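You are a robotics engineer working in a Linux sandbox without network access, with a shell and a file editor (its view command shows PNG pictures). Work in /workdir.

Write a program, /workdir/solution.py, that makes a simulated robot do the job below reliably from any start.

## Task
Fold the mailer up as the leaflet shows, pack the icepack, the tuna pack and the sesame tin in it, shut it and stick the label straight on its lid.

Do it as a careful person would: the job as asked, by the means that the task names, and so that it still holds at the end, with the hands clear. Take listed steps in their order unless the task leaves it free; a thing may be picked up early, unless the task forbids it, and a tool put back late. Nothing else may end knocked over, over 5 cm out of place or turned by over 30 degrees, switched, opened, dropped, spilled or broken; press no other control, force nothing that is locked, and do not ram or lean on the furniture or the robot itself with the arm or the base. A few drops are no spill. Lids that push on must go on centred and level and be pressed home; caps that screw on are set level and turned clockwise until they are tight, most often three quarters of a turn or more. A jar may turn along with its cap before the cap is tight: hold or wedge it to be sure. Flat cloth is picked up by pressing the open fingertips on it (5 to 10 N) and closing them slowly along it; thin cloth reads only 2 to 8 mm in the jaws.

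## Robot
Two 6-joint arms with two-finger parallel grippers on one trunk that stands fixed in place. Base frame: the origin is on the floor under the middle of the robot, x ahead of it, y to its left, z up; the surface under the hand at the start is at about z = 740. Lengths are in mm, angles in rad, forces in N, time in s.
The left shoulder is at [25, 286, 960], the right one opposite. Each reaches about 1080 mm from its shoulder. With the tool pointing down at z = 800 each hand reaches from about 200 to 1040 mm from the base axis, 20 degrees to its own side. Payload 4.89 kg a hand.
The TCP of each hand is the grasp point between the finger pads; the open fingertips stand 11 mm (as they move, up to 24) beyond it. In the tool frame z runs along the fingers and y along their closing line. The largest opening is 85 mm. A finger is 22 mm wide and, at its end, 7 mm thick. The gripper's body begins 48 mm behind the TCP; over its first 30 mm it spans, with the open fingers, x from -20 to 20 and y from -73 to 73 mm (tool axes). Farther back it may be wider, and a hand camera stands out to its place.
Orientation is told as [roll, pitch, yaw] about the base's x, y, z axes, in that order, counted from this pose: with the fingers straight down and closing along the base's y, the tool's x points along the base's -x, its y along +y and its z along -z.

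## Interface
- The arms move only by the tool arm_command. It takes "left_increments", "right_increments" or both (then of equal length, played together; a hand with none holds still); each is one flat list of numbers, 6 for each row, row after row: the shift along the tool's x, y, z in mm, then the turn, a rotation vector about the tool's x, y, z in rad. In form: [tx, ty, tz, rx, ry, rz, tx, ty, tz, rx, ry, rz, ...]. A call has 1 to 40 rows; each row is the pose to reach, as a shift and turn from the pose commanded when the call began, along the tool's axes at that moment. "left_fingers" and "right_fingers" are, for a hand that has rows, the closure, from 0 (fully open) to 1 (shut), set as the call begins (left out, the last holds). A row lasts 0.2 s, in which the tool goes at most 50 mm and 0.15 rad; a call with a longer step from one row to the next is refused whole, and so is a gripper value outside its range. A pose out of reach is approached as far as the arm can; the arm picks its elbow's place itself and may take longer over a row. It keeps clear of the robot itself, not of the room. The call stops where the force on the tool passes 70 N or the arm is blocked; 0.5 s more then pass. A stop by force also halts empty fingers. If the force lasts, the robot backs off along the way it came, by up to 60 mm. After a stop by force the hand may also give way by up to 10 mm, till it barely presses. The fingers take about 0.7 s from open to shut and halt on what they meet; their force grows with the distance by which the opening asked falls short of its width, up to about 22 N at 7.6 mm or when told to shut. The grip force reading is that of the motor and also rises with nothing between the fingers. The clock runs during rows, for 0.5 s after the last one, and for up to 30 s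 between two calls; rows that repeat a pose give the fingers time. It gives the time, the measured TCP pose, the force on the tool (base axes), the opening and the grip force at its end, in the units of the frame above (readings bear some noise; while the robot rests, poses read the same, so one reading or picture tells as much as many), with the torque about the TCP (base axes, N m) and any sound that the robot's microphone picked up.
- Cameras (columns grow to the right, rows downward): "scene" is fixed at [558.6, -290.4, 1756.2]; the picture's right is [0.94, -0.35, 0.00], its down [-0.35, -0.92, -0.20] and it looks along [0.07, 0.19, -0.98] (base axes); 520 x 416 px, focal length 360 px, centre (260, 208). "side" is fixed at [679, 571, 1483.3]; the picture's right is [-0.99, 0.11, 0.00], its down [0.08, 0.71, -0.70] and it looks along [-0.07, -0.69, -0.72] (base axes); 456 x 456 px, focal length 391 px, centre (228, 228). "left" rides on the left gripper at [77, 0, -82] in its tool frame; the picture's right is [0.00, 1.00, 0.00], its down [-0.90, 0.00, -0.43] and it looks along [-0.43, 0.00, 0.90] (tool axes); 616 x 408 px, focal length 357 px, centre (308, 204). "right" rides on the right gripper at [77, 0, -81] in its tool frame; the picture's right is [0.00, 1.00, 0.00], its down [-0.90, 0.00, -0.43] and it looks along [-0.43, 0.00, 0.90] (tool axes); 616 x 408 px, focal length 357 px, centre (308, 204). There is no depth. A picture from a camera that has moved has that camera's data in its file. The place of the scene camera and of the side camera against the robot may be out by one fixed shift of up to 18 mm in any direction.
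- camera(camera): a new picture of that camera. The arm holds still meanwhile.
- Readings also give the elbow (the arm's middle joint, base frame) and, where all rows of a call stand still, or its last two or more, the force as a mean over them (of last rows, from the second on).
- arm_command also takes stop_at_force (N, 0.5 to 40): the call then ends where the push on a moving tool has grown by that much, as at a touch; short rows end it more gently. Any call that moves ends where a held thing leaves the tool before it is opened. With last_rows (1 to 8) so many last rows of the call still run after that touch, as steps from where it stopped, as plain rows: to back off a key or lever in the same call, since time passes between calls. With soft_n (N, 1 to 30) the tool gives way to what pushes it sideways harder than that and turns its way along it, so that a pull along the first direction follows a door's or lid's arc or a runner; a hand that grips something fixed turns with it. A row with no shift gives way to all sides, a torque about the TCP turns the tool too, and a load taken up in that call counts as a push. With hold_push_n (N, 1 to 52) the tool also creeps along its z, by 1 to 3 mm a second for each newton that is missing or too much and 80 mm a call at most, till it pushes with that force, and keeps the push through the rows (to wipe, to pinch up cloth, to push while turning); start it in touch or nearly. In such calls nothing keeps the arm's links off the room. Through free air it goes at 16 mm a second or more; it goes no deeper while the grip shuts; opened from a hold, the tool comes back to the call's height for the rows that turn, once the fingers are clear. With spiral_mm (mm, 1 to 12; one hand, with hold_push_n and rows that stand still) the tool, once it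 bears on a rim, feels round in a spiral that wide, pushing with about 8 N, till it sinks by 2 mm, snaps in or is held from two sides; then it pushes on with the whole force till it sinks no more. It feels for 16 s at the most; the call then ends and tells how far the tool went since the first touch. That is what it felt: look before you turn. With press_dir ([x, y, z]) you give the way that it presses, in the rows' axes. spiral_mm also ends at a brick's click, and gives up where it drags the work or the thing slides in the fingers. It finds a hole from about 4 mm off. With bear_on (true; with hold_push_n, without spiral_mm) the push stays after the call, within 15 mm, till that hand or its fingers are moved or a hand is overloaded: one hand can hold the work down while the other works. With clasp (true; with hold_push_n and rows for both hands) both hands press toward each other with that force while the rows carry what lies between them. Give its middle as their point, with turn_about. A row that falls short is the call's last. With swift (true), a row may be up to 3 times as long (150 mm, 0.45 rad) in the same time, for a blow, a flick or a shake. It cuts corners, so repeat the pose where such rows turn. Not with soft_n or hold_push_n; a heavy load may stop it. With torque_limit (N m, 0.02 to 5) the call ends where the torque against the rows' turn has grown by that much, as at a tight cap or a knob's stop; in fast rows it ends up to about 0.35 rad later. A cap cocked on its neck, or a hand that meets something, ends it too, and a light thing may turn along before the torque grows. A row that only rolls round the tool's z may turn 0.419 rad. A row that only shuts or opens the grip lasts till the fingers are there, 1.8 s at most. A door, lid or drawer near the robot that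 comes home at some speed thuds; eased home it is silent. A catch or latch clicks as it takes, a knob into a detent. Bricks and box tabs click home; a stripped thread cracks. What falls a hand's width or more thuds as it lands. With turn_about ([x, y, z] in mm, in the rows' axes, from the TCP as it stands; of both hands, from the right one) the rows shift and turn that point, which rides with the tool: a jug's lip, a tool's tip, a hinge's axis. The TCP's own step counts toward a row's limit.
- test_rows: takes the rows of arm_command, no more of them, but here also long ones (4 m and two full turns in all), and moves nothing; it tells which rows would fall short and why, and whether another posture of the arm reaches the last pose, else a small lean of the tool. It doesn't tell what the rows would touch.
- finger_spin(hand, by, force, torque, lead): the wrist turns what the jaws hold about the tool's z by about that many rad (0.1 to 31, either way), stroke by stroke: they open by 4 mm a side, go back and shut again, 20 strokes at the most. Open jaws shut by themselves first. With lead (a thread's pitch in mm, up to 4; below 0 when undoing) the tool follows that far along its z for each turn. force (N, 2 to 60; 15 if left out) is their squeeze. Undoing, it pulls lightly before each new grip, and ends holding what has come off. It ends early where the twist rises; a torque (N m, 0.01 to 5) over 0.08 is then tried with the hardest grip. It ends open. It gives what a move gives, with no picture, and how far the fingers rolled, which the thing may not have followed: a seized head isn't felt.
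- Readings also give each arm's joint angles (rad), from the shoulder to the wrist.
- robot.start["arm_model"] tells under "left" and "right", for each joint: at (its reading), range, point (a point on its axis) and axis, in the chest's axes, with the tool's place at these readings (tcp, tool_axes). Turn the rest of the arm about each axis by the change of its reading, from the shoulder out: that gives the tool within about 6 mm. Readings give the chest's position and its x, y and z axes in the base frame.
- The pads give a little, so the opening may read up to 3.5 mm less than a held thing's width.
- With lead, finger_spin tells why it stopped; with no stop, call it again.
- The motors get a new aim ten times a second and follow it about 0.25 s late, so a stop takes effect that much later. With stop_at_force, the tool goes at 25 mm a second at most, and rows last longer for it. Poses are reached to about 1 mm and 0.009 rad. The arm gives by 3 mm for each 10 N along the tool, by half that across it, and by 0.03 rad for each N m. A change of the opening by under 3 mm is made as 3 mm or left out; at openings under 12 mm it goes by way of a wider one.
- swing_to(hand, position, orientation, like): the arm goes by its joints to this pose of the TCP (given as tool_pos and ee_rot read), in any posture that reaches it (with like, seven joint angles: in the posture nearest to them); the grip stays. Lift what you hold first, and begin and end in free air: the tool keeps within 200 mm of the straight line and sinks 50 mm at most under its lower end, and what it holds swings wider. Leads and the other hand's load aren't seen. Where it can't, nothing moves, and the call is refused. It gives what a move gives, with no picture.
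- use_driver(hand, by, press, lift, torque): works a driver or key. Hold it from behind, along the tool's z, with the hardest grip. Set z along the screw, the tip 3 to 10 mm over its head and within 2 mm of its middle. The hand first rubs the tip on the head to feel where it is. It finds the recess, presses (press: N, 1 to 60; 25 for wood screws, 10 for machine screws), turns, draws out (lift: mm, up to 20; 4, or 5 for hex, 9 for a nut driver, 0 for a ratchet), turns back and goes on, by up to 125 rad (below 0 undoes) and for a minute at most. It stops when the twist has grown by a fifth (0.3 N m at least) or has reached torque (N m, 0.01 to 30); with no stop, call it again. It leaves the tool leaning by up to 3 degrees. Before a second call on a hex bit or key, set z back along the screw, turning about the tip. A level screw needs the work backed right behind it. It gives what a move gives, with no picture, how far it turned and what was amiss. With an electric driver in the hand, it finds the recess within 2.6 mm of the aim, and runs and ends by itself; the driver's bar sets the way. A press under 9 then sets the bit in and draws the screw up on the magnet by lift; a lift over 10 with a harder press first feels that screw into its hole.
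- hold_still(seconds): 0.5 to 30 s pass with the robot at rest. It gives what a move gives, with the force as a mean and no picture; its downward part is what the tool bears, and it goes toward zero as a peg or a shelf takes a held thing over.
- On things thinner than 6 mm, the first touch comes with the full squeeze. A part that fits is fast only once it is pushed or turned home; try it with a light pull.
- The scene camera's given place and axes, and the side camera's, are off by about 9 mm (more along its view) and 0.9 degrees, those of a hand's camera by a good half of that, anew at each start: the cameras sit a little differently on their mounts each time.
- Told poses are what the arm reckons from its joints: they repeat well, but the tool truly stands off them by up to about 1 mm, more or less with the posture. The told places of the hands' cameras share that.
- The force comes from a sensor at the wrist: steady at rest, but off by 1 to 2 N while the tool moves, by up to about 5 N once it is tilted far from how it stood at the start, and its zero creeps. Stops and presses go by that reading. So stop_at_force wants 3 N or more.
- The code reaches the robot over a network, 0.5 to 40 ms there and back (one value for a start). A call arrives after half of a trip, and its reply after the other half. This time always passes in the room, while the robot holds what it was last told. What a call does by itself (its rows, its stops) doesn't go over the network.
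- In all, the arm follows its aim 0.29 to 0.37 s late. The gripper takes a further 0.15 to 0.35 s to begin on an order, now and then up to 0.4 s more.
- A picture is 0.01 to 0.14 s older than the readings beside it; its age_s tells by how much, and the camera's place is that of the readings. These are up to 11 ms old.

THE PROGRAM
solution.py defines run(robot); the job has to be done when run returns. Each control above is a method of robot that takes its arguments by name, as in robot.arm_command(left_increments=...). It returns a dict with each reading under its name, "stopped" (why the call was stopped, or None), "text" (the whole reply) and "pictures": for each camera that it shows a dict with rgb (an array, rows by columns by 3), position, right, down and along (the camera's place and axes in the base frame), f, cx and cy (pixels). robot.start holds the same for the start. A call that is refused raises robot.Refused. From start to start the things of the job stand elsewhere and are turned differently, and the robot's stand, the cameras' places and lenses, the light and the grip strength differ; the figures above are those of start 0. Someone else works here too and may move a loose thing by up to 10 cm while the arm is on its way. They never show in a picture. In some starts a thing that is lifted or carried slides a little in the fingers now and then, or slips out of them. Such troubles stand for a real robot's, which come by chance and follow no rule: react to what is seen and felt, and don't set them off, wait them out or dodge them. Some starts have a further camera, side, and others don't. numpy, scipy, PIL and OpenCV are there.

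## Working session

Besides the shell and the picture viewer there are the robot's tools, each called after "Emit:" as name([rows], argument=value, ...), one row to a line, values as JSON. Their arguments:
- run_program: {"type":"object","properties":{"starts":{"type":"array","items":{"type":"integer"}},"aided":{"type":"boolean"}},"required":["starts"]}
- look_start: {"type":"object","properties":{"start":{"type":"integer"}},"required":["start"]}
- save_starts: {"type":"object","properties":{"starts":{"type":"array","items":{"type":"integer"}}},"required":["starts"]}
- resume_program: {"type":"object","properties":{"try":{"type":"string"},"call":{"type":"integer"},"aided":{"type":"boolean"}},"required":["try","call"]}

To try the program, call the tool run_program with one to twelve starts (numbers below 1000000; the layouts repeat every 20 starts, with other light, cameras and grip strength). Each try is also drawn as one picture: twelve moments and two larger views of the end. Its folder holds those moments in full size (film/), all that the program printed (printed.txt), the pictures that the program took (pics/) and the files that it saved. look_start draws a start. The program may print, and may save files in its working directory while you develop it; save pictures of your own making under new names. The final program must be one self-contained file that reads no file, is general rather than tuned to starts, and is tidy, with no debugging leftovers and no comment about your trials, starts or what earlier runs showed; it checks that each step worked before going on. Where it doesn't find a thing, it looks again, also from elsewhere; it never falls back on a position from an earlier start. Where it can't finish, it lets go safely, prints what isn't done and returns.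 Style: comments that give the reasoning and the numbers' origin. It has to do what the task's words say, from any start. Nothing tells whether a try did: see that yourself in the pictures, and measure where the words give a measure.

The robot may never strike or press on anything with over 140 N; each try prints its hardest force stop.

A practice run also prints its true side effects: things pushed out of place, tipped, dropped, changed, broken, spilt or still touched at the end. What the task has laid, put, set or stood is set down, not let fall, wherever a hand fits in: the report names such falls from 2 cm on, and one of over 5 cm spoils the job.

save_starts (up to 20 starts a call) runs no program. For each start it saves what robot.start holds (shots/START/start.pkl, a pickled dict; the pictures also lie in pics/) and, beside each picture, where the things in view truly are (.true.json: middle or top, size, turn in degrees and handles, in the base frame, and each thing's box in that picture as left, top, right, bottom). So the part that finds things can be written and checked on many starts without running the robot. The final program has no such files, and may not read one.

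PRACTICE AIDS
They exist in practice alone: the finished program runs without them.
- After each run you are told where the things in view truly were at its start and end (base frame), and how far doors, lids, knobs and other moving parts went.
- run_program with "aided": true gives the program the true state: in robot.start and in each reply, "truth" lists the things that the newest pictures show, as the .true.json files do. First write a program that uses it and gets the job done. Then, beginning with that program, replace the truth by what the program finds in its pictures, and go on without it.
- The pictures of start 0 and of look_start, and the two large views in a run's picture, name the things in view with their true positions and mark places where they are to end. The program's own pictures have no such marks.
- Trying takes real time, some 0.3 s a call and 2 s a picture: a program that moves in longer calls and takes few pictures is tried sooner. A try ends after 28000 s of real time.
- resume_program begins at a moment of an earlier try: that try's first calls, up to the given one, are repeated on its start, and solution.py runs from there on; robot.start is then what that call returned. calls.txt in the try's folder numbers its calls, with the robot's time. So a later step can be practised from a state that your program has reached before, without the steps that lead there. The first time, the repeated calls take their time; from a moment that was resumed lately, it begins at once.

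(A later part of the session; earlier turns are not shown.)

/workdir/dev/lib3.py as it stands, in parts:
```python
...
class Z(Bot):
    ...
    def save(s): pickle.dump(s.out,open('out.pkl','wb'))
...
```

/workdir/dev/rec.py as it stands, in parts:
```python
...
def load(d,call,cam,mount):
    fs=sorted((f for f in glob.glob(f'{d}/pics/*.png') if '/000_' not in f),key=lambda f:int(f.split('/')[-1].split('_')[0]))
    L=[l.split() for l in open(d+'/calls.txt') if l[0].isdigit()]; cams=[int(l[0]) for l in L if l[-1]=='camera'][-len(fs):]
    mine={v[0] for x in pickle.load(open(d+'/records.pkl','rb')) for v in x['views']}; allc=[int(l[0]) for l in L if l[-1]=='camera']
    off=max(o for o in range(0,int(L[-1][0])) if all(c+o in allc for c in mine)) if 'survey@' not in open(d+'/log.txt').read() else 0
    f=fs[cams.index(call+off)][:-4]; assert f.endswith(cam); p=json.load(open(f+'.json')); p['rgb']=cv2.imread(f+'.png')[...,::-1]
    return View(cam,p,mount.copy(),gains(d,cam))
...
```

View /workdir/tmp/o.png

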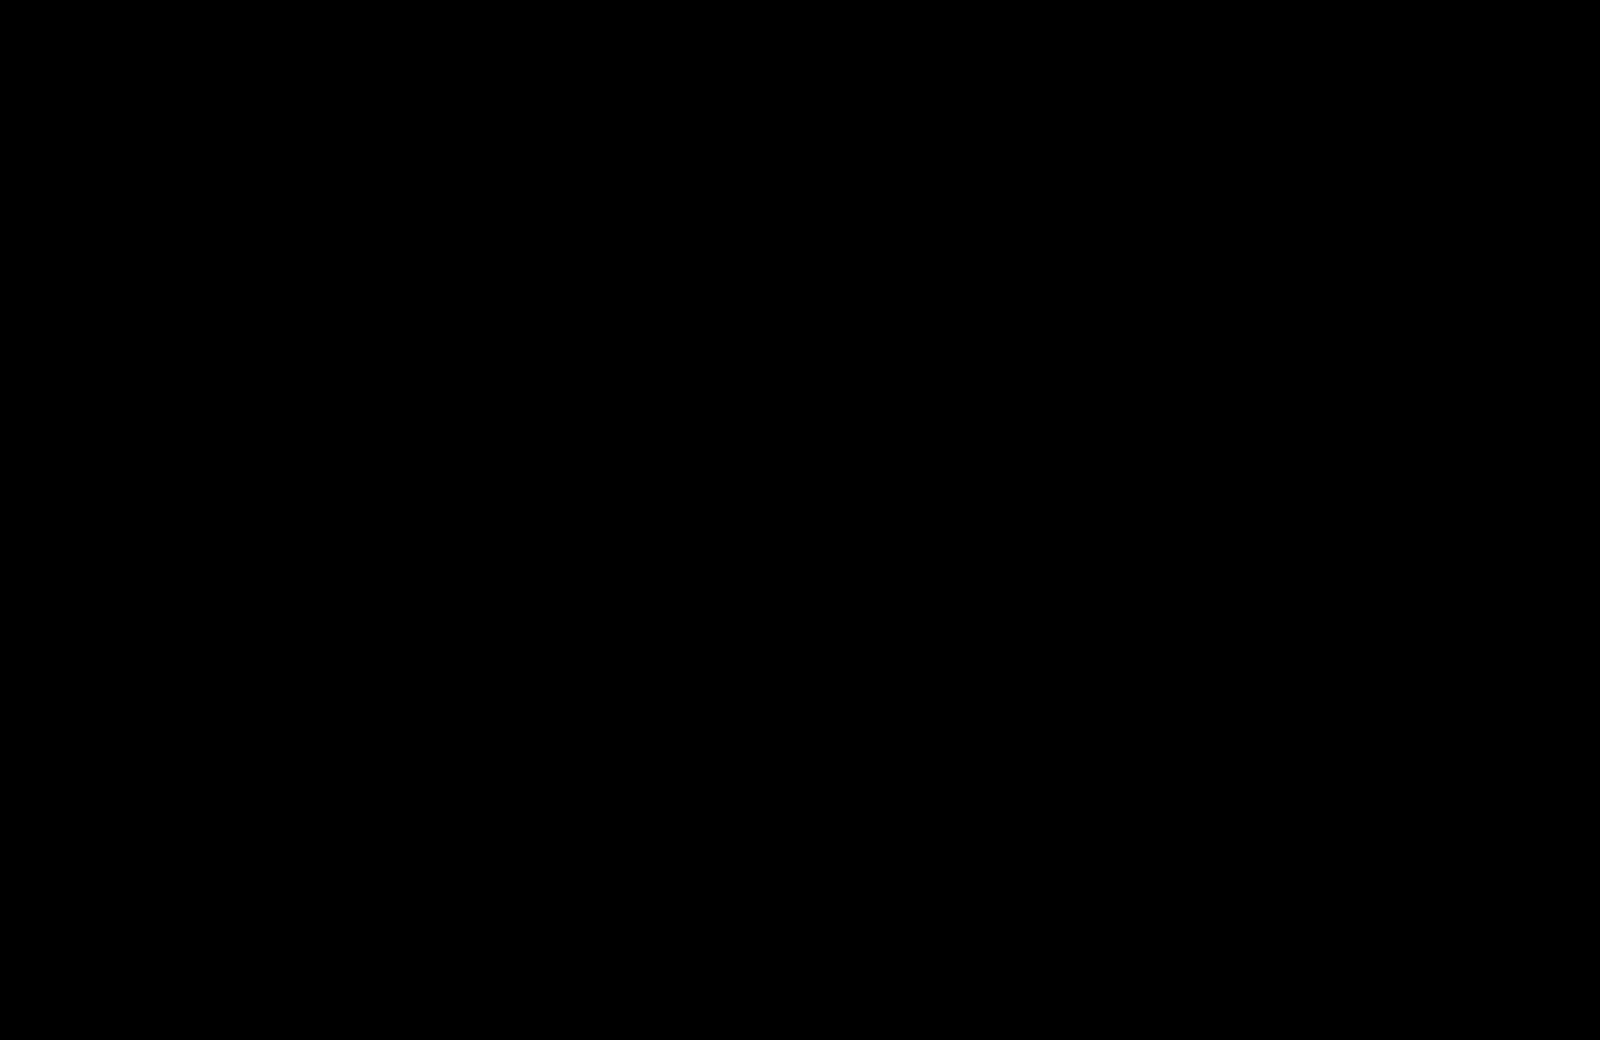

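```bash
cd /workdir; python3 - <<'EOF'
import numpy as np,cv2,pickle
from PIL import Image
W=Image.new('RGB',(1600,4*290))
for k in range(20):
    s=pickle.load(open(f'shots/{k}/start.pkl','rb')); im=s['pictures']['scene']['rgb']
    hsv=cv2.cvtColor(im,cv2.COLOR_RGB2HSV); m=((hsv[...,1]<70)&(hsv[...,2]>110)).astype(np.uint8)
    m=cv2.morphologyEx(m,cv2.MORPH_OPEN,np.ones((3,3)))
    n,l,st,c=cv2.connectedComponentsWithStats(m)
    blue=((abs(hsv[...,0].astype(int)-110)<12)&(hsv[...,1]>70))
    best=max(range(1,n),key=lambda i:len(cv2.findContours((l==i).astype(np.uint8),cv2.RETR_CCOMP,cv2.CHAIN_APPROX_SIMPLE)[0])*np.sqrt(st[i,4]))
    x,y,w,h=st[best,:4]
    cr=Image.fromarray(im).crop((x-3,y-3,x+w+3,y+h+3)); f=min(320/cr.width,290/cr.height)
    W.paste(cr.resize((int(cr.width*f),int(cr.height*f)),Image.LANCZOS),(320*(k%5),290*(k//5)))
W.save('tmp/o.png')
EOF
```

```text
(no output)
```

View /workdir/tmp/o.png

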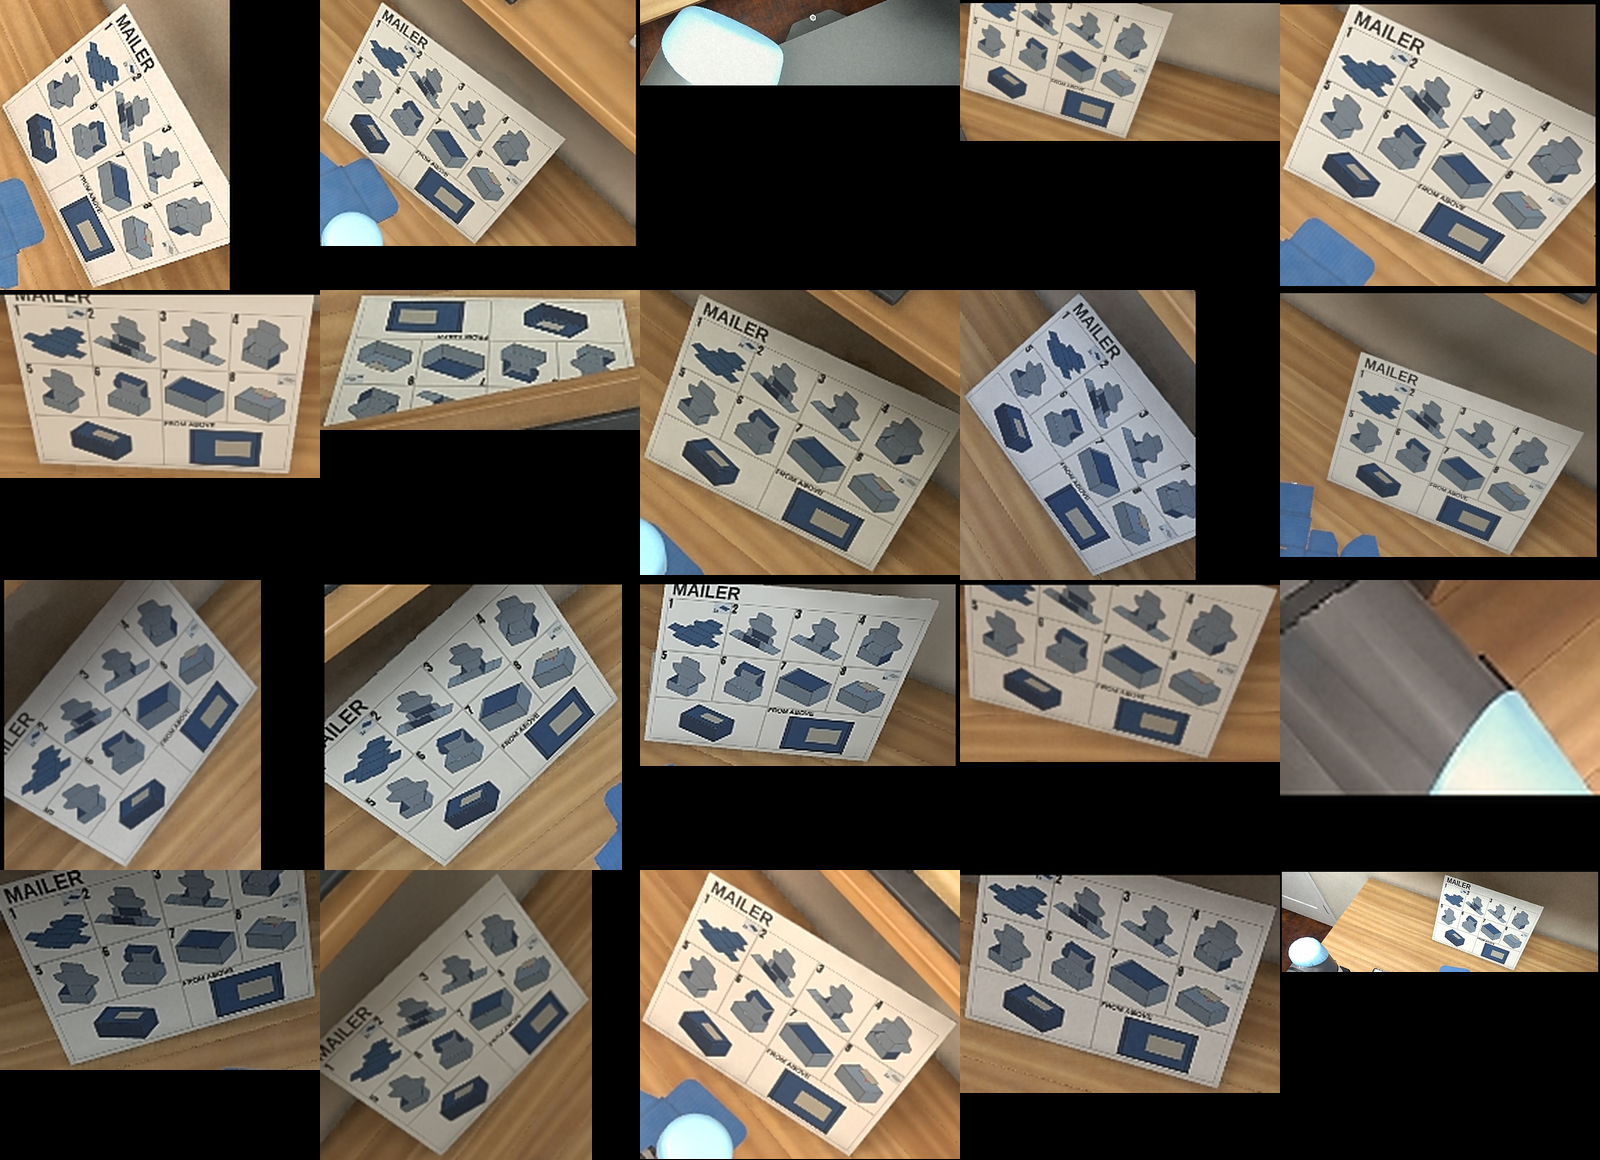

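View /workdir/tmp/leaf.png

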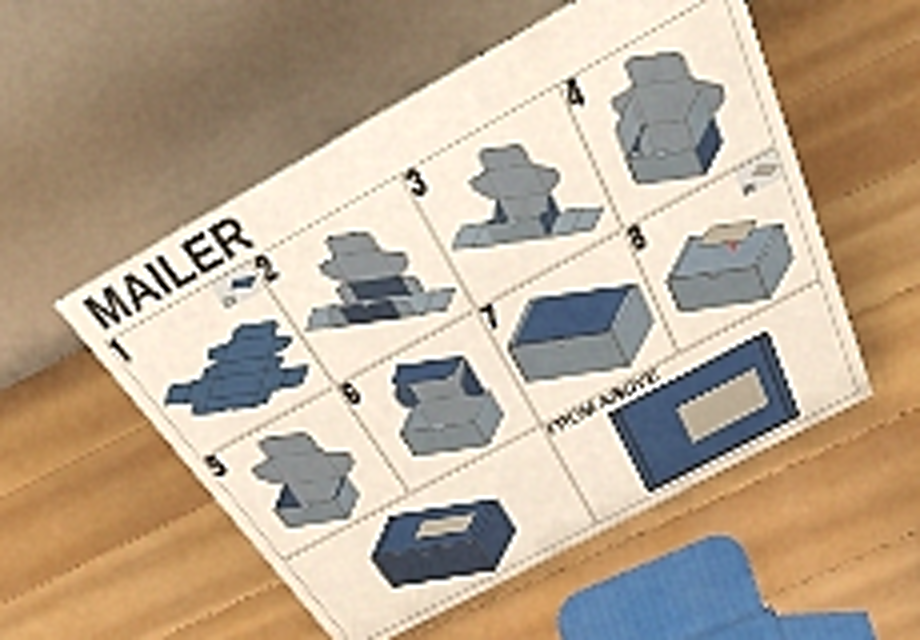

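Emit:
run_program(starts=[202,204,208,212,217,219])

```text
start 202: the program ran to its end; ended at 935 s after 457 calls; force stops 0; side effects: none; picture: runs/060_start202/film.png
truly, at the start (base frame, mm): mailer middle [442.0, 150.0, 741.0], turned -91.0 degrees; icepack middle [605.0, 452.0, 752.0], turned -138.0 degrees; mailer inside top [446.0, 149.0, 743.0], turned -91.0 degrees; tuna pack middle [493.0, 574.0, 752.0], turned -138.0 degrees; sesame tin middle [549.0, 513.0, 752.0], turned -138.0 degrees; label middle [582.0, -248.0, 815.0], turned -59.0 degrees; goods tray middle [549.0, 513.0, 744.0], turned -138.0 degrees; mailer right outer wall middle [440.0, 26.0, 741.0], turned to -0.0 degrees (shut 90.0, open 0.0); mailer right back ear middle [525.0, 41.0, 741.0], turned to 0.0 degrees (shut 90.0, open 0.0); mailer right wall top middle [439.0, -12.0, 741.0], turned to -0.0 degrees (shut 90.0, open 0.0); mailer back wall middle [528.0, 148.0, 741.0], turned to -0.0 degrees (shut 90.0, open 0.0); mailer right front ear middle [355.0, 43.0, 741.0], turned to -0.0 degrees (shut 90.0, open 0.0); mailer right inner wall middle [439.0, -50.0, 741.0], turned to -0.0 degrees (shut 90.0, open 0.0); mailer left inner wall middle [445.0, 349.0, 741.0], turned to -0.0 degrees (shut 90.0, open 0.0); mailer front wall middle [356.0, 151.0, 741.0], turned to -0.0 degrees (shut 90.0, open 0.0); mailer right lid wing middle [611.0, 44.0, 741.0], turned to 0.0 degrees (shut 90.0, open 0.0)
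truly, at the end (base frame, mm): mailer middle [506.0, 171.0, 741.0], turned -95.0 degrees; icepack middle [507.0, 174.0, 751.0], turned 86.0 degrees; mailer inside top [510.0, 171.0, 743.0], turned -95.0 degrees; tuna pack middle [507.0, 171.0, 767.0], turned 84.0 degrees; sesame tin middle [507.0, 172.0, 783.0], turned -141.0 degrees; label middle [505.0, 148.0, 811.0], turned -95.0 degrees; mailer left wall top middle [514.0, 256.0, 811.0], turned to 91.1 degrees (shut 90.0, open 0.0); mailer right wall top middle [499.0, 86.0, 811.0], turned to 93.4 degrees (shut 90.0, open 0.0); mailer left lid wing middle [515.0, 246.0, 784.0], turned to 92.5 degrees (shut 90.0, open 0.0); mailer left front ear middle [485.0, 258.0, 775.0], turned to 89.5 degrees (shut 90.0, open 0.0); mailer right lid wing middle [502.0, 95.0, 784.0], turned to 92.5 degrees (shut 90.0, open 0.0); mailer right front ear middle [470.0, 89.0, 775.0], turned to 89.5 degrees (shut 90.0, open 0.0); mailer left outer wall middle [514.0, 259.0, 777.0], turned to 89.6 degrees (shut 90.0, open 0.0); mailer right outer wall middle [498.0, 83.0, 777.0], turned to 89.6 degrees (shut 90.0, open 0.0); mailer left inner wall middle [514.0, 252.0, 777.0], turned to 88.3 degrees (shut 90.0, open 0.0); mailer right inner wall middle [499.0, 90.0, 777.0], turned to 86.0 degrees (shut 90.0, open 0.0)
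truly, parts that move: mailer right outer wall turns from 90 (shut) to 0 (open) degrees: -0 at the start, -0.1 to 90.3 on the way, 89.6 at the end; mailer right back ear turns from 90 (shut) to 0 (open) degrees: 0 at the start, -47 to 158 on the way, 89.5 at the end; mailer right wall top turns from 90 (shut) to 0 (open) degrees: -0 at the start, -0 to 97.9 on the way, 93.4 at the end; mailer back wall turns from 90 (shut) to 0 (open) degrees: -0 at the start, -0 to 153.8 on the way, 91.1 at the end; mailer right front ear turns from 90 (shut) to 0 (open) degrees: -0 at the start, -26 to 158.2 on the way, 89.5 at the end; mailer right inner wall turns from 90 (shut) to 0 (open) degrees: -0 at the start, -0 to 108.7 on the way, 86 at the end; mailer left inner wall turns from 90 (shut) to 0 (open) degrees: -0 at the start, -0 to 107.9 on the way, 88.3 at the end; mailer front wall turns from 90 (shut) to 0 (open) degrees: -0 at the start, -0 to 148.5 on the way, 89.3 at the end
The mailer is folded, packed, shut and labelled.

start 204: the program ran to its end; ended at 922 s after 457 calls; force stops 0; side effects: none; picture: runs/060_start204/film.png
truly, at the start (base frame, mm): mailer middle [613.0, 96.0, 741.0], turned -90.0 degrees; icepack middle [690.0, 543.0, 752.0], turned -6.0 degrees; mailer inside top [617.0, 96.0, 743.0], turned -90.0 degrees; tuna pack middle [673.0, 378.0, 752.0], turned -6.0 degrees; sesame tin middle [681.0, 461.0, 752.0], turned -6.0 degrees; label middle [685.0, -226.0, 815.0], turned -86.0 degrees; mailer right inner wall middle [612.0, -103.0, 741.0], turned to -0.0 degrees (shut 90.0, open 0.0); mailer right wall top middle [612.0, -66.0, 741.0], turned to -0.0 degrees (shut 90.0, open 0.0); mailer right front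 ear middle [527.0, -11.0, 741.0], turned to -0.0 degrees (shut 90.0, open 0.0); mailer right outer wall middle [612.0, -27.0, 741.0], turned to -0.0 degrees (shut 90.0, open 0.0); mailer right back ear middle [698.0, -12.0, 741.0], turned to 0.0 degrees (shut 90.0, open 0.0); label feeder middle [745.0, -221.0, 777.0], turned -86.0 degrees; mailer front wall middle [527.0, 97.0, 741.0], turned to 0.0 degrees (shut 90.0, open 0.0); mailer back wall middle [700.0, 96.0, 741.0], turned to -0.0 degrees (shut 90.0, open 0.0); mailer right lid wing middle [783.0, -8.0, 741.0], turned to 0.0 degrees (shut 90.0, open 0.0); goods tray middle [681.0, 461.0, 744.0], turned -6.0 degrees
truly, at the end (base frame, mm): mailer middle [519.0, 0.0, 741.0], turned -89.0 degrees; icepack middle [519.0, 6.0, 751.0], turned -89.0 degrees; mailer inside top [523.0, 0.0, 743.0], turned -89.0 degrees; tuna pack middle [519.0, 1.0, 767.0], turned -90.0 degrees; sesame tin middle [519.0, 1.0, 783.0], turned -6.0 degrees; label middle [520.0, -23.0, 811.0], turned -89.0 degrees; mailer right wall top middle [520.0, -85.0, 811.0], turned to 91.3 degrees (shut 90.0, open 0.0); mailer left wall top middle [518.0, 85.0, 811.0], turned to 90.6 degrees (shut 90.0, open 0.0); mailer right lid wing middle [523.0, -76.0, 784.0], turned to 92.4 degrees (shut 90.0, open 0.0); mailer left lid wing middle [521.0, 76.0, 784.0], turned to 92.2 degrees (shut 90.0, open 0.0); mailer right front ear middle [491.0, -85.0, 775.0], turned to 89.5 degrees (shut 90.0, open 0.0); mailer left front ear middle [489.0, 85.0, 775.0], turned to 89.4 degrees (shut 90.0, open 0.0); mailer right outer wall middle [520.0, -89.0, 777.0], turned to 89.6 degrees (shut 90.0, open 0.0); mailer left outer wall middle [518.0, 88.0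, 777.0], turned to 89.6 degrees (shut 90.0, open 0.0); mailer right inner wall middle [520.0, -81.0, 777.0], turned to 88.1 degrees (shut 90.0, open 0.0); mailer left inner wall middle [518.0, 81.0, 777.0], turned to 88.8 degrees (shut 90.0, open 0.0)
truly, parts that move: mailer right inner wall turns from 90 (shut) to 0 (open) degrees: -0 at the start, -0 to 108.9 on the way, 88.1 at the end; mailer right wall top turns from 90 (shut) to 0 (open) degrees: -0 at the start, -0 to 93.4 on the way, 91.3 at the end; mailer right front ear turns from 90 (shut) to 0 (open) degrees: -0 at the start, -28.6 to 159.5 on the way, 89.5 at the end; mailer right outer wall turns from 90 (shut) to 0 (open) degrees: -0 at the start, -0.1 to 90.3 on the way, 89.6 at the end; mailer right back ear turns from 90 (shut) to 0 (open) degrees: 0 at the start, -46.3 to 159.2 on the way, 89.5 at the end; mailer front wall turns from 90 (shut) to 0 (open) degrees: 0 at the start, 0 to 149.6 on the way, 89.3 at the end; mailer back wall turns from 90 (shut) to 0 (open) degrees: -0 at the start, -0 to 153.9 on the way, 91.1 at the end; mailer right lid wing turns from 90 (shut) to 0 (open) degrees: 0 at the start, -0.1 to 168.4 on the way, 92.4 at the end
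The mailer is folded, packed, shut and labelled.

start 208: the program ran to its end; ended at 932 s after 468 calls; force stops 0; side effects: none; picture: runs/060_start208/film.png
truly, at the start (base frame, mm): mailer middle [544.0, 44.0, 741.0], turned -90.0 degrees; icepack middle [523.0, 494.0, 752.0], turned 45.0 degrees; mailer inside top [548.0, 44.0, 743.0], turned -90.0 degrees; tuna pack middle [641.0, 377.0, 752.0], turned 45.0 degrees; sesame tin middle [582.0, 435.0, 752.0], turned 45.0 degrees; label middle [666.0, -319.0, 815.0], turned -115.0 degrees; mailer right wall top middle [543.0, -118.0, 741.0], turned to -0.0 degrees (shut 90.0, open 0.0); mailer right inner wall middle [542.0, -156.0, 741.0], turned to -0.0 degrees (shut 90.0, open 0.0); mailer right outer wall middle [543.0, -80.0, 741.0], turned to -0.0 degrees (shut 90.0, open 0.0); mailer right back ear middle [628.0, -65.0, 741.0], turned to 0.0 degrees (shut 90.0, open 0.0); mailer right front ear middle [458.0, -64.0, 741.0], turned to -0.0 degrees (shut 90.0, open 0.0); mailer right lid wing middle [714.0, -60.0, 741.0], turned to 0.0 degrees (shut 90.0, open 0.0); mailer back wall middle [630.0, 43.0, 741.0], turned to -0.0 degrees (shut 90.0, open 0.0); mailer front wall middle [457.0, 44.0, 741.0], turned to 0.0 degrees (shut 90.0, open 0.0); mailer lid middle [715.0, 43.0, 741.0], turned to -0.0 degrees (shut 90.0, open 0.0); label feeder middle [720.0, -344.0, 777.0], turned -115.0 degrees
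truly, at the end (base frame, mm): mailer middle [503.0, -20.0, 741.0], turned -90.0 degrees; icepack middle [504.0, -16.0, 751.0], turned 90.0 degrees; mailer inside top [507.0, -20.0, 743.0], turned -90.0 degrees; tuna pack middle [505.0, -23.0, 767.0], turned 90.0 degrees; sesame tin middle [505.0, -20.0, 783.0], turned 45.0 degrees; label middle [504.0, -42.0, 811.0], turned -90.0 degrees; mailer right wall top middle [503.0, -105.0, 812.0], turned to 87.5 degrees (shut 90.0, open 0.0); mailer left wall top middle [504.0, 65.0, 812.0], turned to 88.2 degrees (shut 90.0, open 0.0); mailer right lid wing middle [505.0, -96.0, 784.0], turned to 92.4 degrees (shut 90.0, open 0.0); mailer right front ear middle [474.0, -105.0, 775.0], turned to 89.5 degrees (shut 90.0, open 0.0); mailer left lid wing middle [506.0, 56.0, 784.0], turned to 93.1 degrees (shut 90.0, open 0.0); mailer left front ear middle [475.0, 65.0, 775.0], turned to 89.5 degrees (shut 90.0, open 0.0); mailer right outer wall middle [503.0, -109.0, 777.0], turned to 89.6 degrees (shut 90.0, open 0.0); mailer left outer wall middle [504.0, 69.0, 777.0], turned to 89.6 degrees (shut 90.0, open 0.0); mailer right inner wall middle [503.0, -101.0, 778.0], turned to 91.9 degrees (shut 90.0, open 0.0); mailer left inner wall middle [504.0, 61.0, 778.0], turned to 91.2 degrees (shut 90.0, open 0.0)
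truly, parts that move: mailer right wall top turns from 90 (shut) to 0 (open) degrees: -0 at the start, -0 to 96 on the way, 87.5 at the end; mailer right inner wall turns from 90 (shut) to 0 (open) degrees: -0 at the start, -0 to 109.2 on the way, 91.9 at the end; mailer right outer wall turns from 90 (shut) to 0 (open) degrees: -0 at the start, -0.1 to 90.3 on the way, 89.6 at the end; mailer right back ear turns from 90 (shut) to 0 (open) degrees: 0 at the start, -42.3 to 157.8 on the way, 89.5 at the end; mailer right front ear turns from 90 (shut) to 0 (open) degrees: -0 at the start, -26 to 159 on the way, 89.5 at the end; mailer right lid wing turns from 90 (shut) to 0 (open) degrees: 0 at the start, 0 to 170 on the way, 92.4 at the end; mailer back wall turns from 90 (shut) to 0 (open) degrees: -0 at the start, -0 to 152.8 on the way, 91.1 at the end; mailer front wall turns from 90 (shut) to 0 (open) degrees: 0 at the start, 0 to 148.6 on the way, 89.3 at the end
The mailer is folded, packed, shut and labelled.

start 212: the program ran to its end; ended at 1019 s after 512 calls; force stops 0; side effects: none; picture: runs/060_start212/film.png
truly, at the start (base frame, mm): mailer middle [751.0, 49.0, 741.0], turned -139.0 degrees; icepack middle [678.0, 361.0, 752.0], turned 179.0 degrees; mailer inside top [754.0, 46.0, 743.0], turned -139.0 degrees; tuna pack middle [682.0, 527.0, 752.0], turned 179.0 degrees; sesame tin middle [680.0, 444.0, 752.0], turned 179.0 degrees; label middle [760.0, -329.0, 815.0], turned -73.0 degrees; mailer right inner wall middle [602.0, -83.0, 741.0], turned to 0.0 degrees (shut 90.0, open 0.0); mailer right wall top middle [630.0, -58.0, 741.0], turned to -0.0 degrees (shut 90.0, open 0.0); goods tray middle [680.0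, 444.0, 744.0], turned 179.0 degrees; mailer right outer wall middle [659.0, -33.0, 741.0], turned to -0.0 degrees (shut 90.0, open 0.0); mailer right front ear middle [614.0, 42.0, 741.0], turned to -0.0 degrees (shut 90.0, open 0.0); mailer right back ear middle [727.0, -86.0, 741.0], turned to 0.0 degrees (shut 90.0, open 0.0); mailer right lid wing middle [787.0, -147.0, 741.0], turned to 0.0 degrees (shut 90.0, open 0.0); mailer front wall middle [694.0, 114.0, 741.0], turned to 0.0 degrees (shut 90.0, open 0.0); mailer left front ear middle [776.0, 184.0, 741.0], turned to -0.0 degrees (shut 90.0, open 0.0); mailer back wall middle [809.0, -16.0, 741.0], turned to -0.0 degrees (shut 90.0, open 0.0)
truly, at the end (base frame, mm): mailer middle [620.0, 0.0, 741.0], turned -95.0 degrees; icepack middle [620.0, 8.0, 751.0], turned 86.0 degrees; mailer inside top [624.0, -1.0, 743.0], turned -95.0 degrees; tuna pack middle [619.0, 2.0, 767.0], turned 85.0 degrees; sesame tin middle [619.0, 2.0, 783.0], turned 170.0 degrees; label middle [618.0, -22.0, 811.0], turned -95.0 degrees; mailer left wall top middle [628.0, 85.0, 812.0], turned to 88.6 degrees (shut 90.0, open 0.0); mailer right wall top middle [612.0, -85.0, 812.0], turned to 88.3 degrees (shut 90.0, open 0.0); mailer left lid wing middle [629.0, 75.0, 784.0], turned to 92.5 degrees (shut 90.0, open 0.0); mailer left front ear middle [599.0, 87.0, 775.0], turned to 89.5 degrees (shut 90.0, open 0.0); mailer right lid wing middle [615.0, -76.0, 784.0], turned to 92.0 degrees (shut 90.0, open 0.0); mailer right front ear middle [583.0, -82.0, 775.0], turned to 89.5 degrees (shut 90.0, open 0.0); mailer left outer wall middle [628.0, 88.0, 777.0], turned to 89.6 degrees (shut 90.0, open 0.0); mailer right outer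 wall middle [612.0, -88.0, 777.0], turned to 89.6 degrees (shut 90.0, open 0.0); mailer left inner wall middle [627.0, 81.0, 778.0], turned to 90.8 degrees (shut 90.0, open 0.0); mailer right inner wall middle [613.0, -81.0, 778.0], turned to 91.1 degrees (shut 90.0, open 0.0)
truly, parts that move: mailer right inner wall turns from 90 (shut) to 0 (open) degrees: 0 at the start, 0 to 108.9 on the way, 91.1 at the end; mailer right wall top turns from 90 (shut) to 0 (open) degrees: -0 at the start, -0 to 93.6 on the way, 88.3 at the end; mailer right outer wall turns from 90 (shut) to 0 (open) degrees: -0 at the start, -0.1 to 90.3 on the way, 89.6 at the end; mailer right front ear turns from 90 (shut) to 0 (open) degrees: -0 at the start, -26.9 to 158.3 on the way, 89.5 at the end; mailer right back ear turns from 90 (shut) to 0 (open) degrees: 0 at the start, -43.9 to 160.1 on the way, 89.5 at the end; mailer right lid wing turns from 90 (shut) to 0 (open) degrees: 0 at the start, -0.1 to 171.2 on the way, 92 at the end; mailer front wall turns from 90 (shut) to 0 (open) degrees: 0 at the start, 0 to 148.9 on the way, 89.3 at the end; mailer left front ear turns from 90 (shut) to 0 (open) degrees: -0 at the start, -26.9 to 156.8 on the way, 89.5 at the end
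  !! SETBACK the tuna pack slipped out of the fingers
The mailer is folded, packed, shut and labelled.

start 217: the program ran to its end; ended at 920 s after 462 calls; force stops 0; side effects: none; picture: runs/060_start217/film.png
truly, at the start (base frame, mm): mailer middle [514.0, 123.0, 741.0], turned -83.0 degrees; icepack middle [576.0, 483.0, 752.0], turned -91.0 degrees; mailer inside top [518.0, 123.0, 743.0], turned -83.0 degrees; tuna pack middle [410.0, 485.0, 752.0], turned -91.0 degrees; sesame tin middle [493.0, 484.0, 752.0], turned -91.0 degrees; label middle [629.0, -214.0, 815.0], turned -100.0 degrees; goods tray middle [493.0, 484.0, 744.0], turned -91.0 degrees; mailer right wall top middle [534.0, -38.0, 741.0], turned to -0.0 degrees (shut 90.0, open 0.0); mailer right outer wall middle [529.0, 0.0, 741.0], turned to -0.0 degrees (shut 90.0, open 0.0); mailer right inner wall middle [539.0, -75.0, 741.0], turned to -0.0 degrees (shut 90.0, open 0.0); mailer left inner wall middle [489.0, 321.0, 741.0], turned to -0.0 degrees (shut 90.0, open 0.0); mailer right back ear middle [612.0, 27.0, 741.0], turned to 0.0 degrees (shut 90.0, open 0.0); mailer right front ear middle [443.0, 5.0, 741.0], turned to -0.0 degrees (shut 90.0, open 0.0); mailer left wall top middle [494.0, 283.0, 741.0], turned to -0.0 degrees (shut 90.0, open 0.0); mailer right lid wing middle [696.0, 42.0, 741.0], turned to 0.0 degrees (shut 90.0, open 0.0); mailer back wall middle [600.0, 134.0, 741.0], turned to -0.0 degrees (shut 90.0, open 0.0)
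truly, at the end (base frame, mm): mailer middle [505.0, 60.0, 741.0], turned -95.0 degrees; icepack middle [507.0, 66.0, 751.0], turned -95.0 degrees; mailer inside top [509.0, 59.0, 743.0], turned -95.0 degrees; tuna pack middle [507.0, 60.0, 767.0], turned -94.0 degrees; sesame tin middle [507.0, 60.0, 783.0], turned -95.0 degrees; label middle [504.0, 37.0, 811.0], turned -95.0 degrees; mailer right wall top middle [497.0, -25.0, 812.0], turned to 87.8 degrees (shut 90.0, open 0.0); mailer left wall top middle [513.0, 144.0, 811.0], turned to 90.9 degrees (shut 90.0, open 0.0); mailer left lid wing middle [514.0, 135.0, 784.0], turned to 91.9 degrees (shut 90.0, open 0.0); mailer right lid wing middle [500.0, -16.0, 784.0], turned to 93.1 degrees (shut 90.0, open 0.0); mailer left front ear middle [484.0, 147.0, 775.0], turned to 89.5 degrees (shut 90.0, open 0.0); mailer right front ear middle [468.0, -23.0, 775.0], turned to 89.5 degrees (shut 90.0, open 0.0); mailer left outer wall middle [513.0, 148.0, 777.0], turned to 89.6 degrees (shut 90.0, open 0.0); mailer right outer wall middle [497.0, -29.0, 777.0], turned to 89.6 degrees (shut 90.0, open 0.0); mailer right inner wall middle [498.0, -21.0, 778.0], turned to 91.6 degrees (shut 90.0, open 0.0); mailer left inner wall middle [513.0, 141.0, 777.0], turned to 88.6 degrees (shut 90.0, open 0.0)
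truly, parts that move: mailer right wall top turns from 90 (shut) to 0 (open) degrees: -0 at the start, -0 to 95.4 on the way, 87.8 at the end; mailer right outer wall turns from 90 (shut) to 0 (open) degrees: -0 at the start, -0.1 to 90.3 on the way, 89.6 at the end; mailer right inner wall turns from 90 (shut) to 0 (open) degrees: -0 at the start, -0 to 107.7 on the way, 91.6 at the end; mailer left inner wall turns from 90 (shut) to 0 (open) degrees: -0 at the start, -0 to 107.4 on the way, 88.6 at the end; mailer right back ear turns from 90 (shut) to 0 (open) degrees: 0 at the start, -40.1 to 157.4 on the way, 89.5 at the end; mailer right front ear turns from 90 (shut) to 0 (open) degrees: -0 at the start, -27.5 to 159 on the way, 89.5 at the end; mailer left wall top turns from 90 (shut) to 0 (open) degrees: -0 at the start, -0 to 98.2 on the way, 90.9 at the end; mailer right lid wing turns from 90 (shut) to 0 (open) degrees: 0 at the start, 0 to 168.4 on the way, 93.1 at the end
The mailer is folded, packed, shut and labelled.

start 219: the program ran to its end; ended at 887 s after 446 calls; force stops 0; side effects: none; picture: runs/060_start219/film.png
truly, at the start (base frame, mm): mailer middle [677.0, -5.0, 741.0], turned -77.0 degrees; icepack middle [755.0, 338.0, 752.0], turned -90.0 degrees; mailer inside top [681.0, -4.0, 743.0], turned -77.0 degrees; tuna pack middle [589.0, 337.0, 752.0], turned -90.0 degrees; sesame tin middle [672.0, 337.0, 752.0], turned -90.0 degrees; label middle [765.0, -362.0, 815.0], turned -100.0 degrees; mailer right front ear middle [619.0, -129.0, 741.0], turned to -0.0 degrees (shut 90.0, open 0.0); mailer front wall middle [593.0, -25.0, 741.0], turned to 0.0 degrees (shut 90.0, open 0.0); mailer right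 outer wall middle [705.0, -125.0, 741.0], turned to -0.0 degrees (shut 90.0, open 0.0); mailer right wall top middle [714.0, -163.0, 741.0], turned to -0.0 degrees (shut 90.0, open 0.0); goods tray middle [672.0, 337.0, 744.0], turned -90.0 degrees; mailer right inner wall middle [722.0, -199.0, 741.0], turned to -0.0 degrees (shut 90.0, open 0.0); mailer right back ear middle [784.0, -91.0, 741.0], turned to 0.0 degrees (shut 90.0, open 0.0); mailer left front ear middle [570.0, 80.0, 741.0], turned to -0.0 degrees (shut 90.0, open 0.0); mailer back wall middle [761.0, 15.0, 741.0], turned to -0.0 degrees (shut 90.0, open 0.0); mailer left outer wall middle [649.0, 115.0, 741.0], turned to -0.0 degrees (shut 90.0, open 0.0)
truly, at the end (base frame, mm): mailer middle [563.0, -129.0, 741.0], turned -89.0 degrees; icepack middle [564.0, -125.0, 751.0], turned -89.0 degrees; mailer inside top [567.0, -129.0, 743.0], turned -89.0 degrees; tuna pack middle [566.0, -128.0, 767.0], turned -89.0 degrees; sesame tin middle [565.0, -129.0, 783.0], turned -89.0 degrees; label middle [563.0, -152.0, 811.0], turned -89.0 degrees; mailer right wall top middle [564.0, -214.0, 811.0], turned to 93.3 degrees (shut 90.0, open 0.0); mailer left wall top middle [561.0, -44.0, 811.0], turned to 91.3 degrees (shut 90.0, open 0.0); mailer right lid wing middle [566.0, -205.0, 784.0], turned to 93.3 degrees (shut 90.0, open 0.0); mailer right front ear middle [535.0, -215.0, 775.0], turned to 89.5 degrees (shut 90.0, open 0.0); mailer left lid wing middle [564.0, -53.0, 784.0], turned to 91.4 degrees (shut 90.0, open 0.0); mailer left front ear middle [532.0, -44.0, 775.0], turned to 89.5 degrees (shut 90.0, open 0.0); mailer right outer wall middle [564.0, -218.0, 777.0], turned to 89.6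 degrees (shut 90.0, open 0.0); mailer left outer wall middle [561.0, -41.0, 777.0], turned to 89.6 degrees (shut 90.0, open 0.0); mailer right inner wall middle [564.0, -210.0, 777.0], turned to 86.1 degrees (shut 90.0, open 0.0); mailer left inner wall middle [561.0, -48.0, 777.0], turned to 88.1 degrees (shut 90.0, open 0.0)
truly, parts that move: mailer right front ear turns from 90 (shut) to 0 (open) degrees: -0 at the start, -27.3 to 160.8 on the way, 89.5 at the end; mailer front wall turns from 90 (shut) to 0 (open) degrees: 0 at the start, 0 to 149.1 on the way, 89.3 at the end; mailer right outer wall turns from 90 (shut) to 0 (open) degrees: -0 at the start, -0.1 to 90.3 on the way, 89.6 at the end; mailer right wall top turns from 90 (shut) to 0 (open) degrees: -0 at the start, -0 to 98 on the way, 93.3 at the end; mailer right inner wall turns from 90 (shut) to 0 (open) degrees: -0 at the start, -0 to 108.5 on the way, 86.1 at the end; mailer right back ear turns from 90 (shut) to 0 (open) degrees: 0 at the start, -45.4 to 158.3 on the way, 89.5 at the end; mailer left front ear turns from 90 (shut) to 0 (open) degrees: -0 at the start, -27.3 to 158.5 on the way, 89.5 at the end; mailer back wall turns from 90 (shut) to 0 (open) degrees: -0 at the start, -0 to 153.5 on the way, 91.1 at the end
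The mailer is folded, packed, shut and labelled.
```

```bash
cd /workdir; dev/sum 060 | cut -c1-220 | head -40; grep -n -B8 -A22 SETBACK runs/060_start212/log.txt | cut -c1-160; echo; grep -h "moved:" runs/05[5-8]*/log.txt | cut -c1-140 | awk '{print $2,$3}' | sort | uniq -c | sort -rn | head -20
```

```text
#### runs/060_start202
#### runs/060_start204
#### runs/060_start208
#### runs/060_start212
== tuna pack left call 281 t 568.7
  !! SETBACK the tuna pack slipped out of the fingers
#### runs/060_start217
#### runs/060_start219
305-   291 pick_up:1376 t589 |l [0 0 -2] F[-1 -1 0] g64.4 touch
306-   292 pick_up:1379 t590 |l [0 0 4] F[0 -1 -1] g64.0
307-   293 pick_up:1380 t592 |l [0 0 4] F[0 -1 -1] g48.0
308-   294 pick_up:1384 t594 |l [0 -1 48] F[0 -1 -2] g48.0
309-   295 relax left None
310-   296 pack:1413 t600 |l [0 -170 47] F[-1 0 -2] g48.0
311-   297 pack:1413 t602 |l [0 -109 97] F[-1 0 -1] g40.4 heldleft
312-   298 pack:1413 t604 |l [0 0 97] F[0 0 -1] g40.4
313:  !! SETBACK the tuna pack slipped out of the fingers
314-   299 relax left None
315-   300 back_off:1666 t606 |l [0 0 97] F[-1 0 -1] g52.4
316-   301 back_off:1667 t608 |l [-1 0 172] F[0 0 -1] g52.4
317-   302 back_off:1668 t609 |l [0 0 250] F[-1 0 -1] g52.4
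318-   303 relax right None
319-   304 back_off:1666 t612 |r [-51 45 48] F[-1 0 0] g14.8
320-   305 back_off:1667 t614 |r [-51 70 116] F[-1 -1 -1] g14.8
321-   306 back_off:1668 t615 |r [-51 70 250] F[-1 -1 0] g14.8
322-   307 stand_by:904 t618 |l [-56 -151 280] F[-4 0 2] g0.0 |r [-56 151 280] F[-1 0 0] g0.0
323-  look@308 seen=True misfit=0.0000 0.2s [623.3 -91.4  -1.5] back=90 lbe=90 rbe=90 front=90 lfe=90 rfe=90 ro=90 rt=90 ri=90 lo=90 lt=90 li=90 lid=-35
324-   310 is_packed:1427 t622 |l [-11 -10 176] F[1 1 -2] g85.2
325-  tuna pack@311 None None
326-   312 stand_by:904 t626 |l [-56 -151 280] F[-4 0 1] g0.0 |r [-55 151 280] F[0 -1 0] g0.0
327-   313 look_over_table:916 t629 |l [571 420 420] F[0 0 0] g0.0 |r [571 -100 419] F[0 1 0] g0.0
328-   316 look_over_table:916 t631 |l [571 180 420] F[0 1 -1] g0.0 |r [571 -340 420] F[-1 1 0] g0.0
329-  tuna pack@314 [625.1  77.5 -90. ] None
330-   319 stand_by:904 t634 |l [-56 -151 280] F[-4 0 2] g0.0 |r [-56 151 280] F[-1 0 1] g0.0
331-  look@320 seen=True misfit=0.0000 0.2s [623.4 -91.3  -1.5] back=90 lbe=90 rbe=90 front=90 lfe=90 rfe=90 ro=90 rt=90 ri=90 lo=90 lt=90 li=90 lid=-35
332-   322 pinch_front_wall:1033 t637 |r [-54 69 108] F[0 0 0] g57.6
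333-  check_unmoved@323 support=135 moved 0.6 
334-   324 pinch_front_wall:1035 t639 |r [-51 45 48] F[-1 0 0] g57.6
335-   325 pinch_front_wall:1036 t642 |r [-51 45 48] F[-1 0 0] g2.8

     80 sesame tin
     78 tuna pack
      6 mailer [511.0,
      6 icepack [521.0,
      5 mailer [625.0,
      5 mailer [570.0,
      5 mailer [522.0,
      5 mailer [508.0,
      5 label [511.0,
      4 mailer [575.0,
      4 mailer [573.0,
      4 mailer [505.0,
      4 icepack [621.0,
      4 icepack [571.0,
      4 icepack [570.0,
      4 icepack [505.0,
      3 mailer [572.0,
      3 mailer [512.0,
      3 mailer [510.0,
      3 mailer [507.0,
```

```bash
cd /workdir; for d in runs/059* runs/060*; do echo "## $d"; grep -E "check_unmoved@" $d/log.txt | awk '{print $2, $4}' | sed 's/support=//' | sort -k2 -n | awk '{s[NR]=$1; m[NR]=$2; if(min==""||$1<min)min=$1} END{print "  unmoved: n="NR, "min support", min, "max moved", m[NR]}'; grep -E "label@" $d/log.txt | cut -c1-130; grep -E "^==" $d/log.txt | wc -l; done 2>&1 | head -80
```

```text
## runs/059_start200
  unmoved: n=18 min support 88 max moved 9.1
  label@431 [ 758.2 -444.1  817.6] shift[-2.  -2.6  0.6] yaw 10.4 support 0.95 None
  stick_label@440 support=45 [573.3 -86.8  -3.5] back=90 lbe=90 rbe=90 front=90 lfe=90 rfe=90 ro=90 rt=90 ri=90 lo=90 lt=90 li=90 
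  label@440 [ 577.6 -105.2  868.2] shift[ 0.2 -0.4  0.7] yaw -4.0 support 0.88 None
  label@458 [ 572.  -106.8  813.7] shift[ 0.8 -2.6  1.2] yaw -4.2 support 1.00 None
15
## runs/059_start209
  unmoved: n=16 min support 92 max moved 4.8
  label@413 [ 790.5 -279.9  817.8] shift[-5.5  5.7  0.8] yaw -10.5 support 0.94 None
  stick_label@422 support=43 [574.6   3.5  -4.1] back=90 lbe=90 rbe=90 front=90 lfe=90 rfe=90 ro=90 rt=90 ri=90 lo=90 lt=90 li=90 
  label@422 [578.4 -13.6 867.4] shift[-0.4  2.2  0.4] yaw -4.5 support 0.89 None
  label@440 [573.  -19.  813.6] shift[ 0.7 -3.4  1.1] yaw -4.2 support 1.00 None
15
## runs/059_start213
  unmoved: n=20 min support 85 max moved 4.7
  label@453 [ 850.  -342.7  817. ] shift[-2.7  4.6  0. ] yaw 33.0 support 0.27 None
  label@461 [ 849.8 -343.   817.1] shift[-3.2  4.9  0.1] yaw 33.6 support 0.62 None
  label@463 [ 849.6 -342.8  817.4] shift[-0.   0.3  0.4] yaw 33.6 support 0.97 None
  stick_label@472 support=44 [618.5   0.3   2.8] back=90 lbe=90 rbe=90 front=90 lfe=90 rfe=90 ro=90 rt=90 ri=90 lo=90 lt=90 li=90 
  label@472 [626.6 -17.6 867.4] shift[0.1 1.  0.5] yaw 2.0 support 0.89 None
  label@490 [620.1 -20.5 813.4] shift[ 0.9 -2.8  0.9] yaw 2.3 support 1.00 None
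15
## runs/059_start215
  unmoved: n=18 min support 83 max moved 8.3
  label@475 [ 765.3 -359.5  817.6] shift[-6.3 -0.5  0.6] yaw 11.6 support 0.92 None
  stick_label@484 support=45 [617.1  46.3  -7.9] back=90 lbe=90 rbe=90 front=90 lfe=90 rfe=90 ro=90 rt=90 ri=90 lo=90 lt=90 li=90 
  label@484 [619.   27.7 867.8] shift[-0.4  0.2  0.1] yaw -8.8 support 0.89 None
  label@502 [613.6  25.7 813.2] shift[ 0.5 -3.5  0.7] yaw -8.4 support 1.00 None
15
## runs/060_start202
  unmoved: n=18 min support 88 max moved 5.0
  label@429 [ 582.2 -248.9  818.1] shift[2.  0.6 1.1] yaw 30.9 support 0.94 None
  stick_label@438 support=39 [506.7 168.4  -5.4] back=90 lbe=90 rbe=90 front=90 lfe=90 rfe=90 ro=90 rt=90 ri=90 lo=90 lt=90 li=90 
  label@438 [511.4 149.4 866.9] shift[1.1 0.6 1.1] yaw -5.5 support 0.88 None
  label@456 [504.6 147.3 814. ] shift[ 1.2 -2.6  1.5] yaw -5.6 support 1.00 None
15
## runs/060_start204
  unmoved: n=18 min support 94 max moved 1.9
  label@429 [ 684.6 -224.9  817.9] shift[-3.5  1.7  0.9] yaw 3.9 support 0.94 None
  stick_label@438 support=46 [519.2  -0.2   1.2] back=90 lbe=90 rbe=90 front=90 lfe=90 rfe=90 ro=90 rt=90 ri=90 lo=90 lt=90 li=90 
  label@438 [526.2 -16.8 867. ] shift[0.1 1.7 0.6] yaw 1.4 support 0.89 None
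  label@456 [520.1 -22.4 813.7] shift[ 0.6 -3.5  1.2] yaw 1.2 support 1.00 None
15
## runs/060_start208
  unmoved: n=17 min support 76 max moved 5.2
  label@440 [ 666.  -318.7  817.8] shift[0.3 3.7 0.8] yaw -25.0 support 0.94 None
  stick_label@449 support=47 [503.6 -21.8   0.4] back=90 lbe=90 rbe=90 front=90 lfe=90 rfe=90 ro=90 rt=90 ri=90 lo=90 lt=90 li=90 
  label@449 [509.1 -39.2 867.9] shift[0.1 0.8 0.3] yaw -0.1 support 0.89 None
  label@467 [504.  -42.7 814.2] shift[ 0.9 -2.6  1.7] yaw 0.4 support 1.00 None
15
## runs/060_start212
  unmoved: n=20 min support 80 max moved 7.4
  label@484 [ 760.9 -329.7  817.9] shift[2.4 3.6 0.9] yaw 17.0 support 0.94 None
  stick_label@493 support=42 [621.   -1.9  -5.3] back=90 lbe=90 rbe=90 front=90 lfe=90 rfe=90 ro=90 rt=90 ri=90 lo=90 lt=90 li=90 
  label@493 [624.4 -19.3 867.8] shift[-0.5  1.4  0.4] yaw -5.2 support 0.89 None
  label@511 [619.  -22.3 813.9] shift[ 0.  -2.2  1.4] yaw -5.5 support 1.00 None
15
## runs/060_start217
  unmoved: n=19 min support 56 max moved 7.8
  label@434 [ 628.8 -214.7  818.2] shift[ 0.4 -0.   1.2] yaw -9.9 support 0.94 None
  stick_label@443 support=45 [505.4  57.7  -4.9] back=90 lbe=90 rbe=90 front=90 lfe=90 rfe=90 ro=90 rt=90 ri=90 lo=90 lt=90 li=90 
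  label@443 [509.9  40.3 867.8] shift[-0.   1.1  0.8] yaw -5.5 support 0.88 None
  label@461 [504.1  37.1 814.3] shift[ 0.9 -2.6  1.8] yaw -5.2 support 1.00 None
15
## runs/060_start219
  unmoved: n=17 min support 110 max moved 4.9
  label@418 [ 764.9 -361.1  817.9] shift[ 5.5 -2.8  0.9] yaw -9.8 support 0.94 None
  stick_label@427 support=50 [ 562.7 -129.8    1.2] back=90 lbe=90 rbe=90 front=90 lfe=90 rfe=90 ro=90 rt=90 ri=90 lo=90 lt=90 li=
  label@427 [ 569.5 -147.6  868. ] shift[0.1 1.1 0.7] yaw 1.4 support 0.89 None
  label@445 [ 562.7 -151.7  813.8] shift[ 0.3 -3.2  1.3] yaw 1.2 support 1.00 None
15
```

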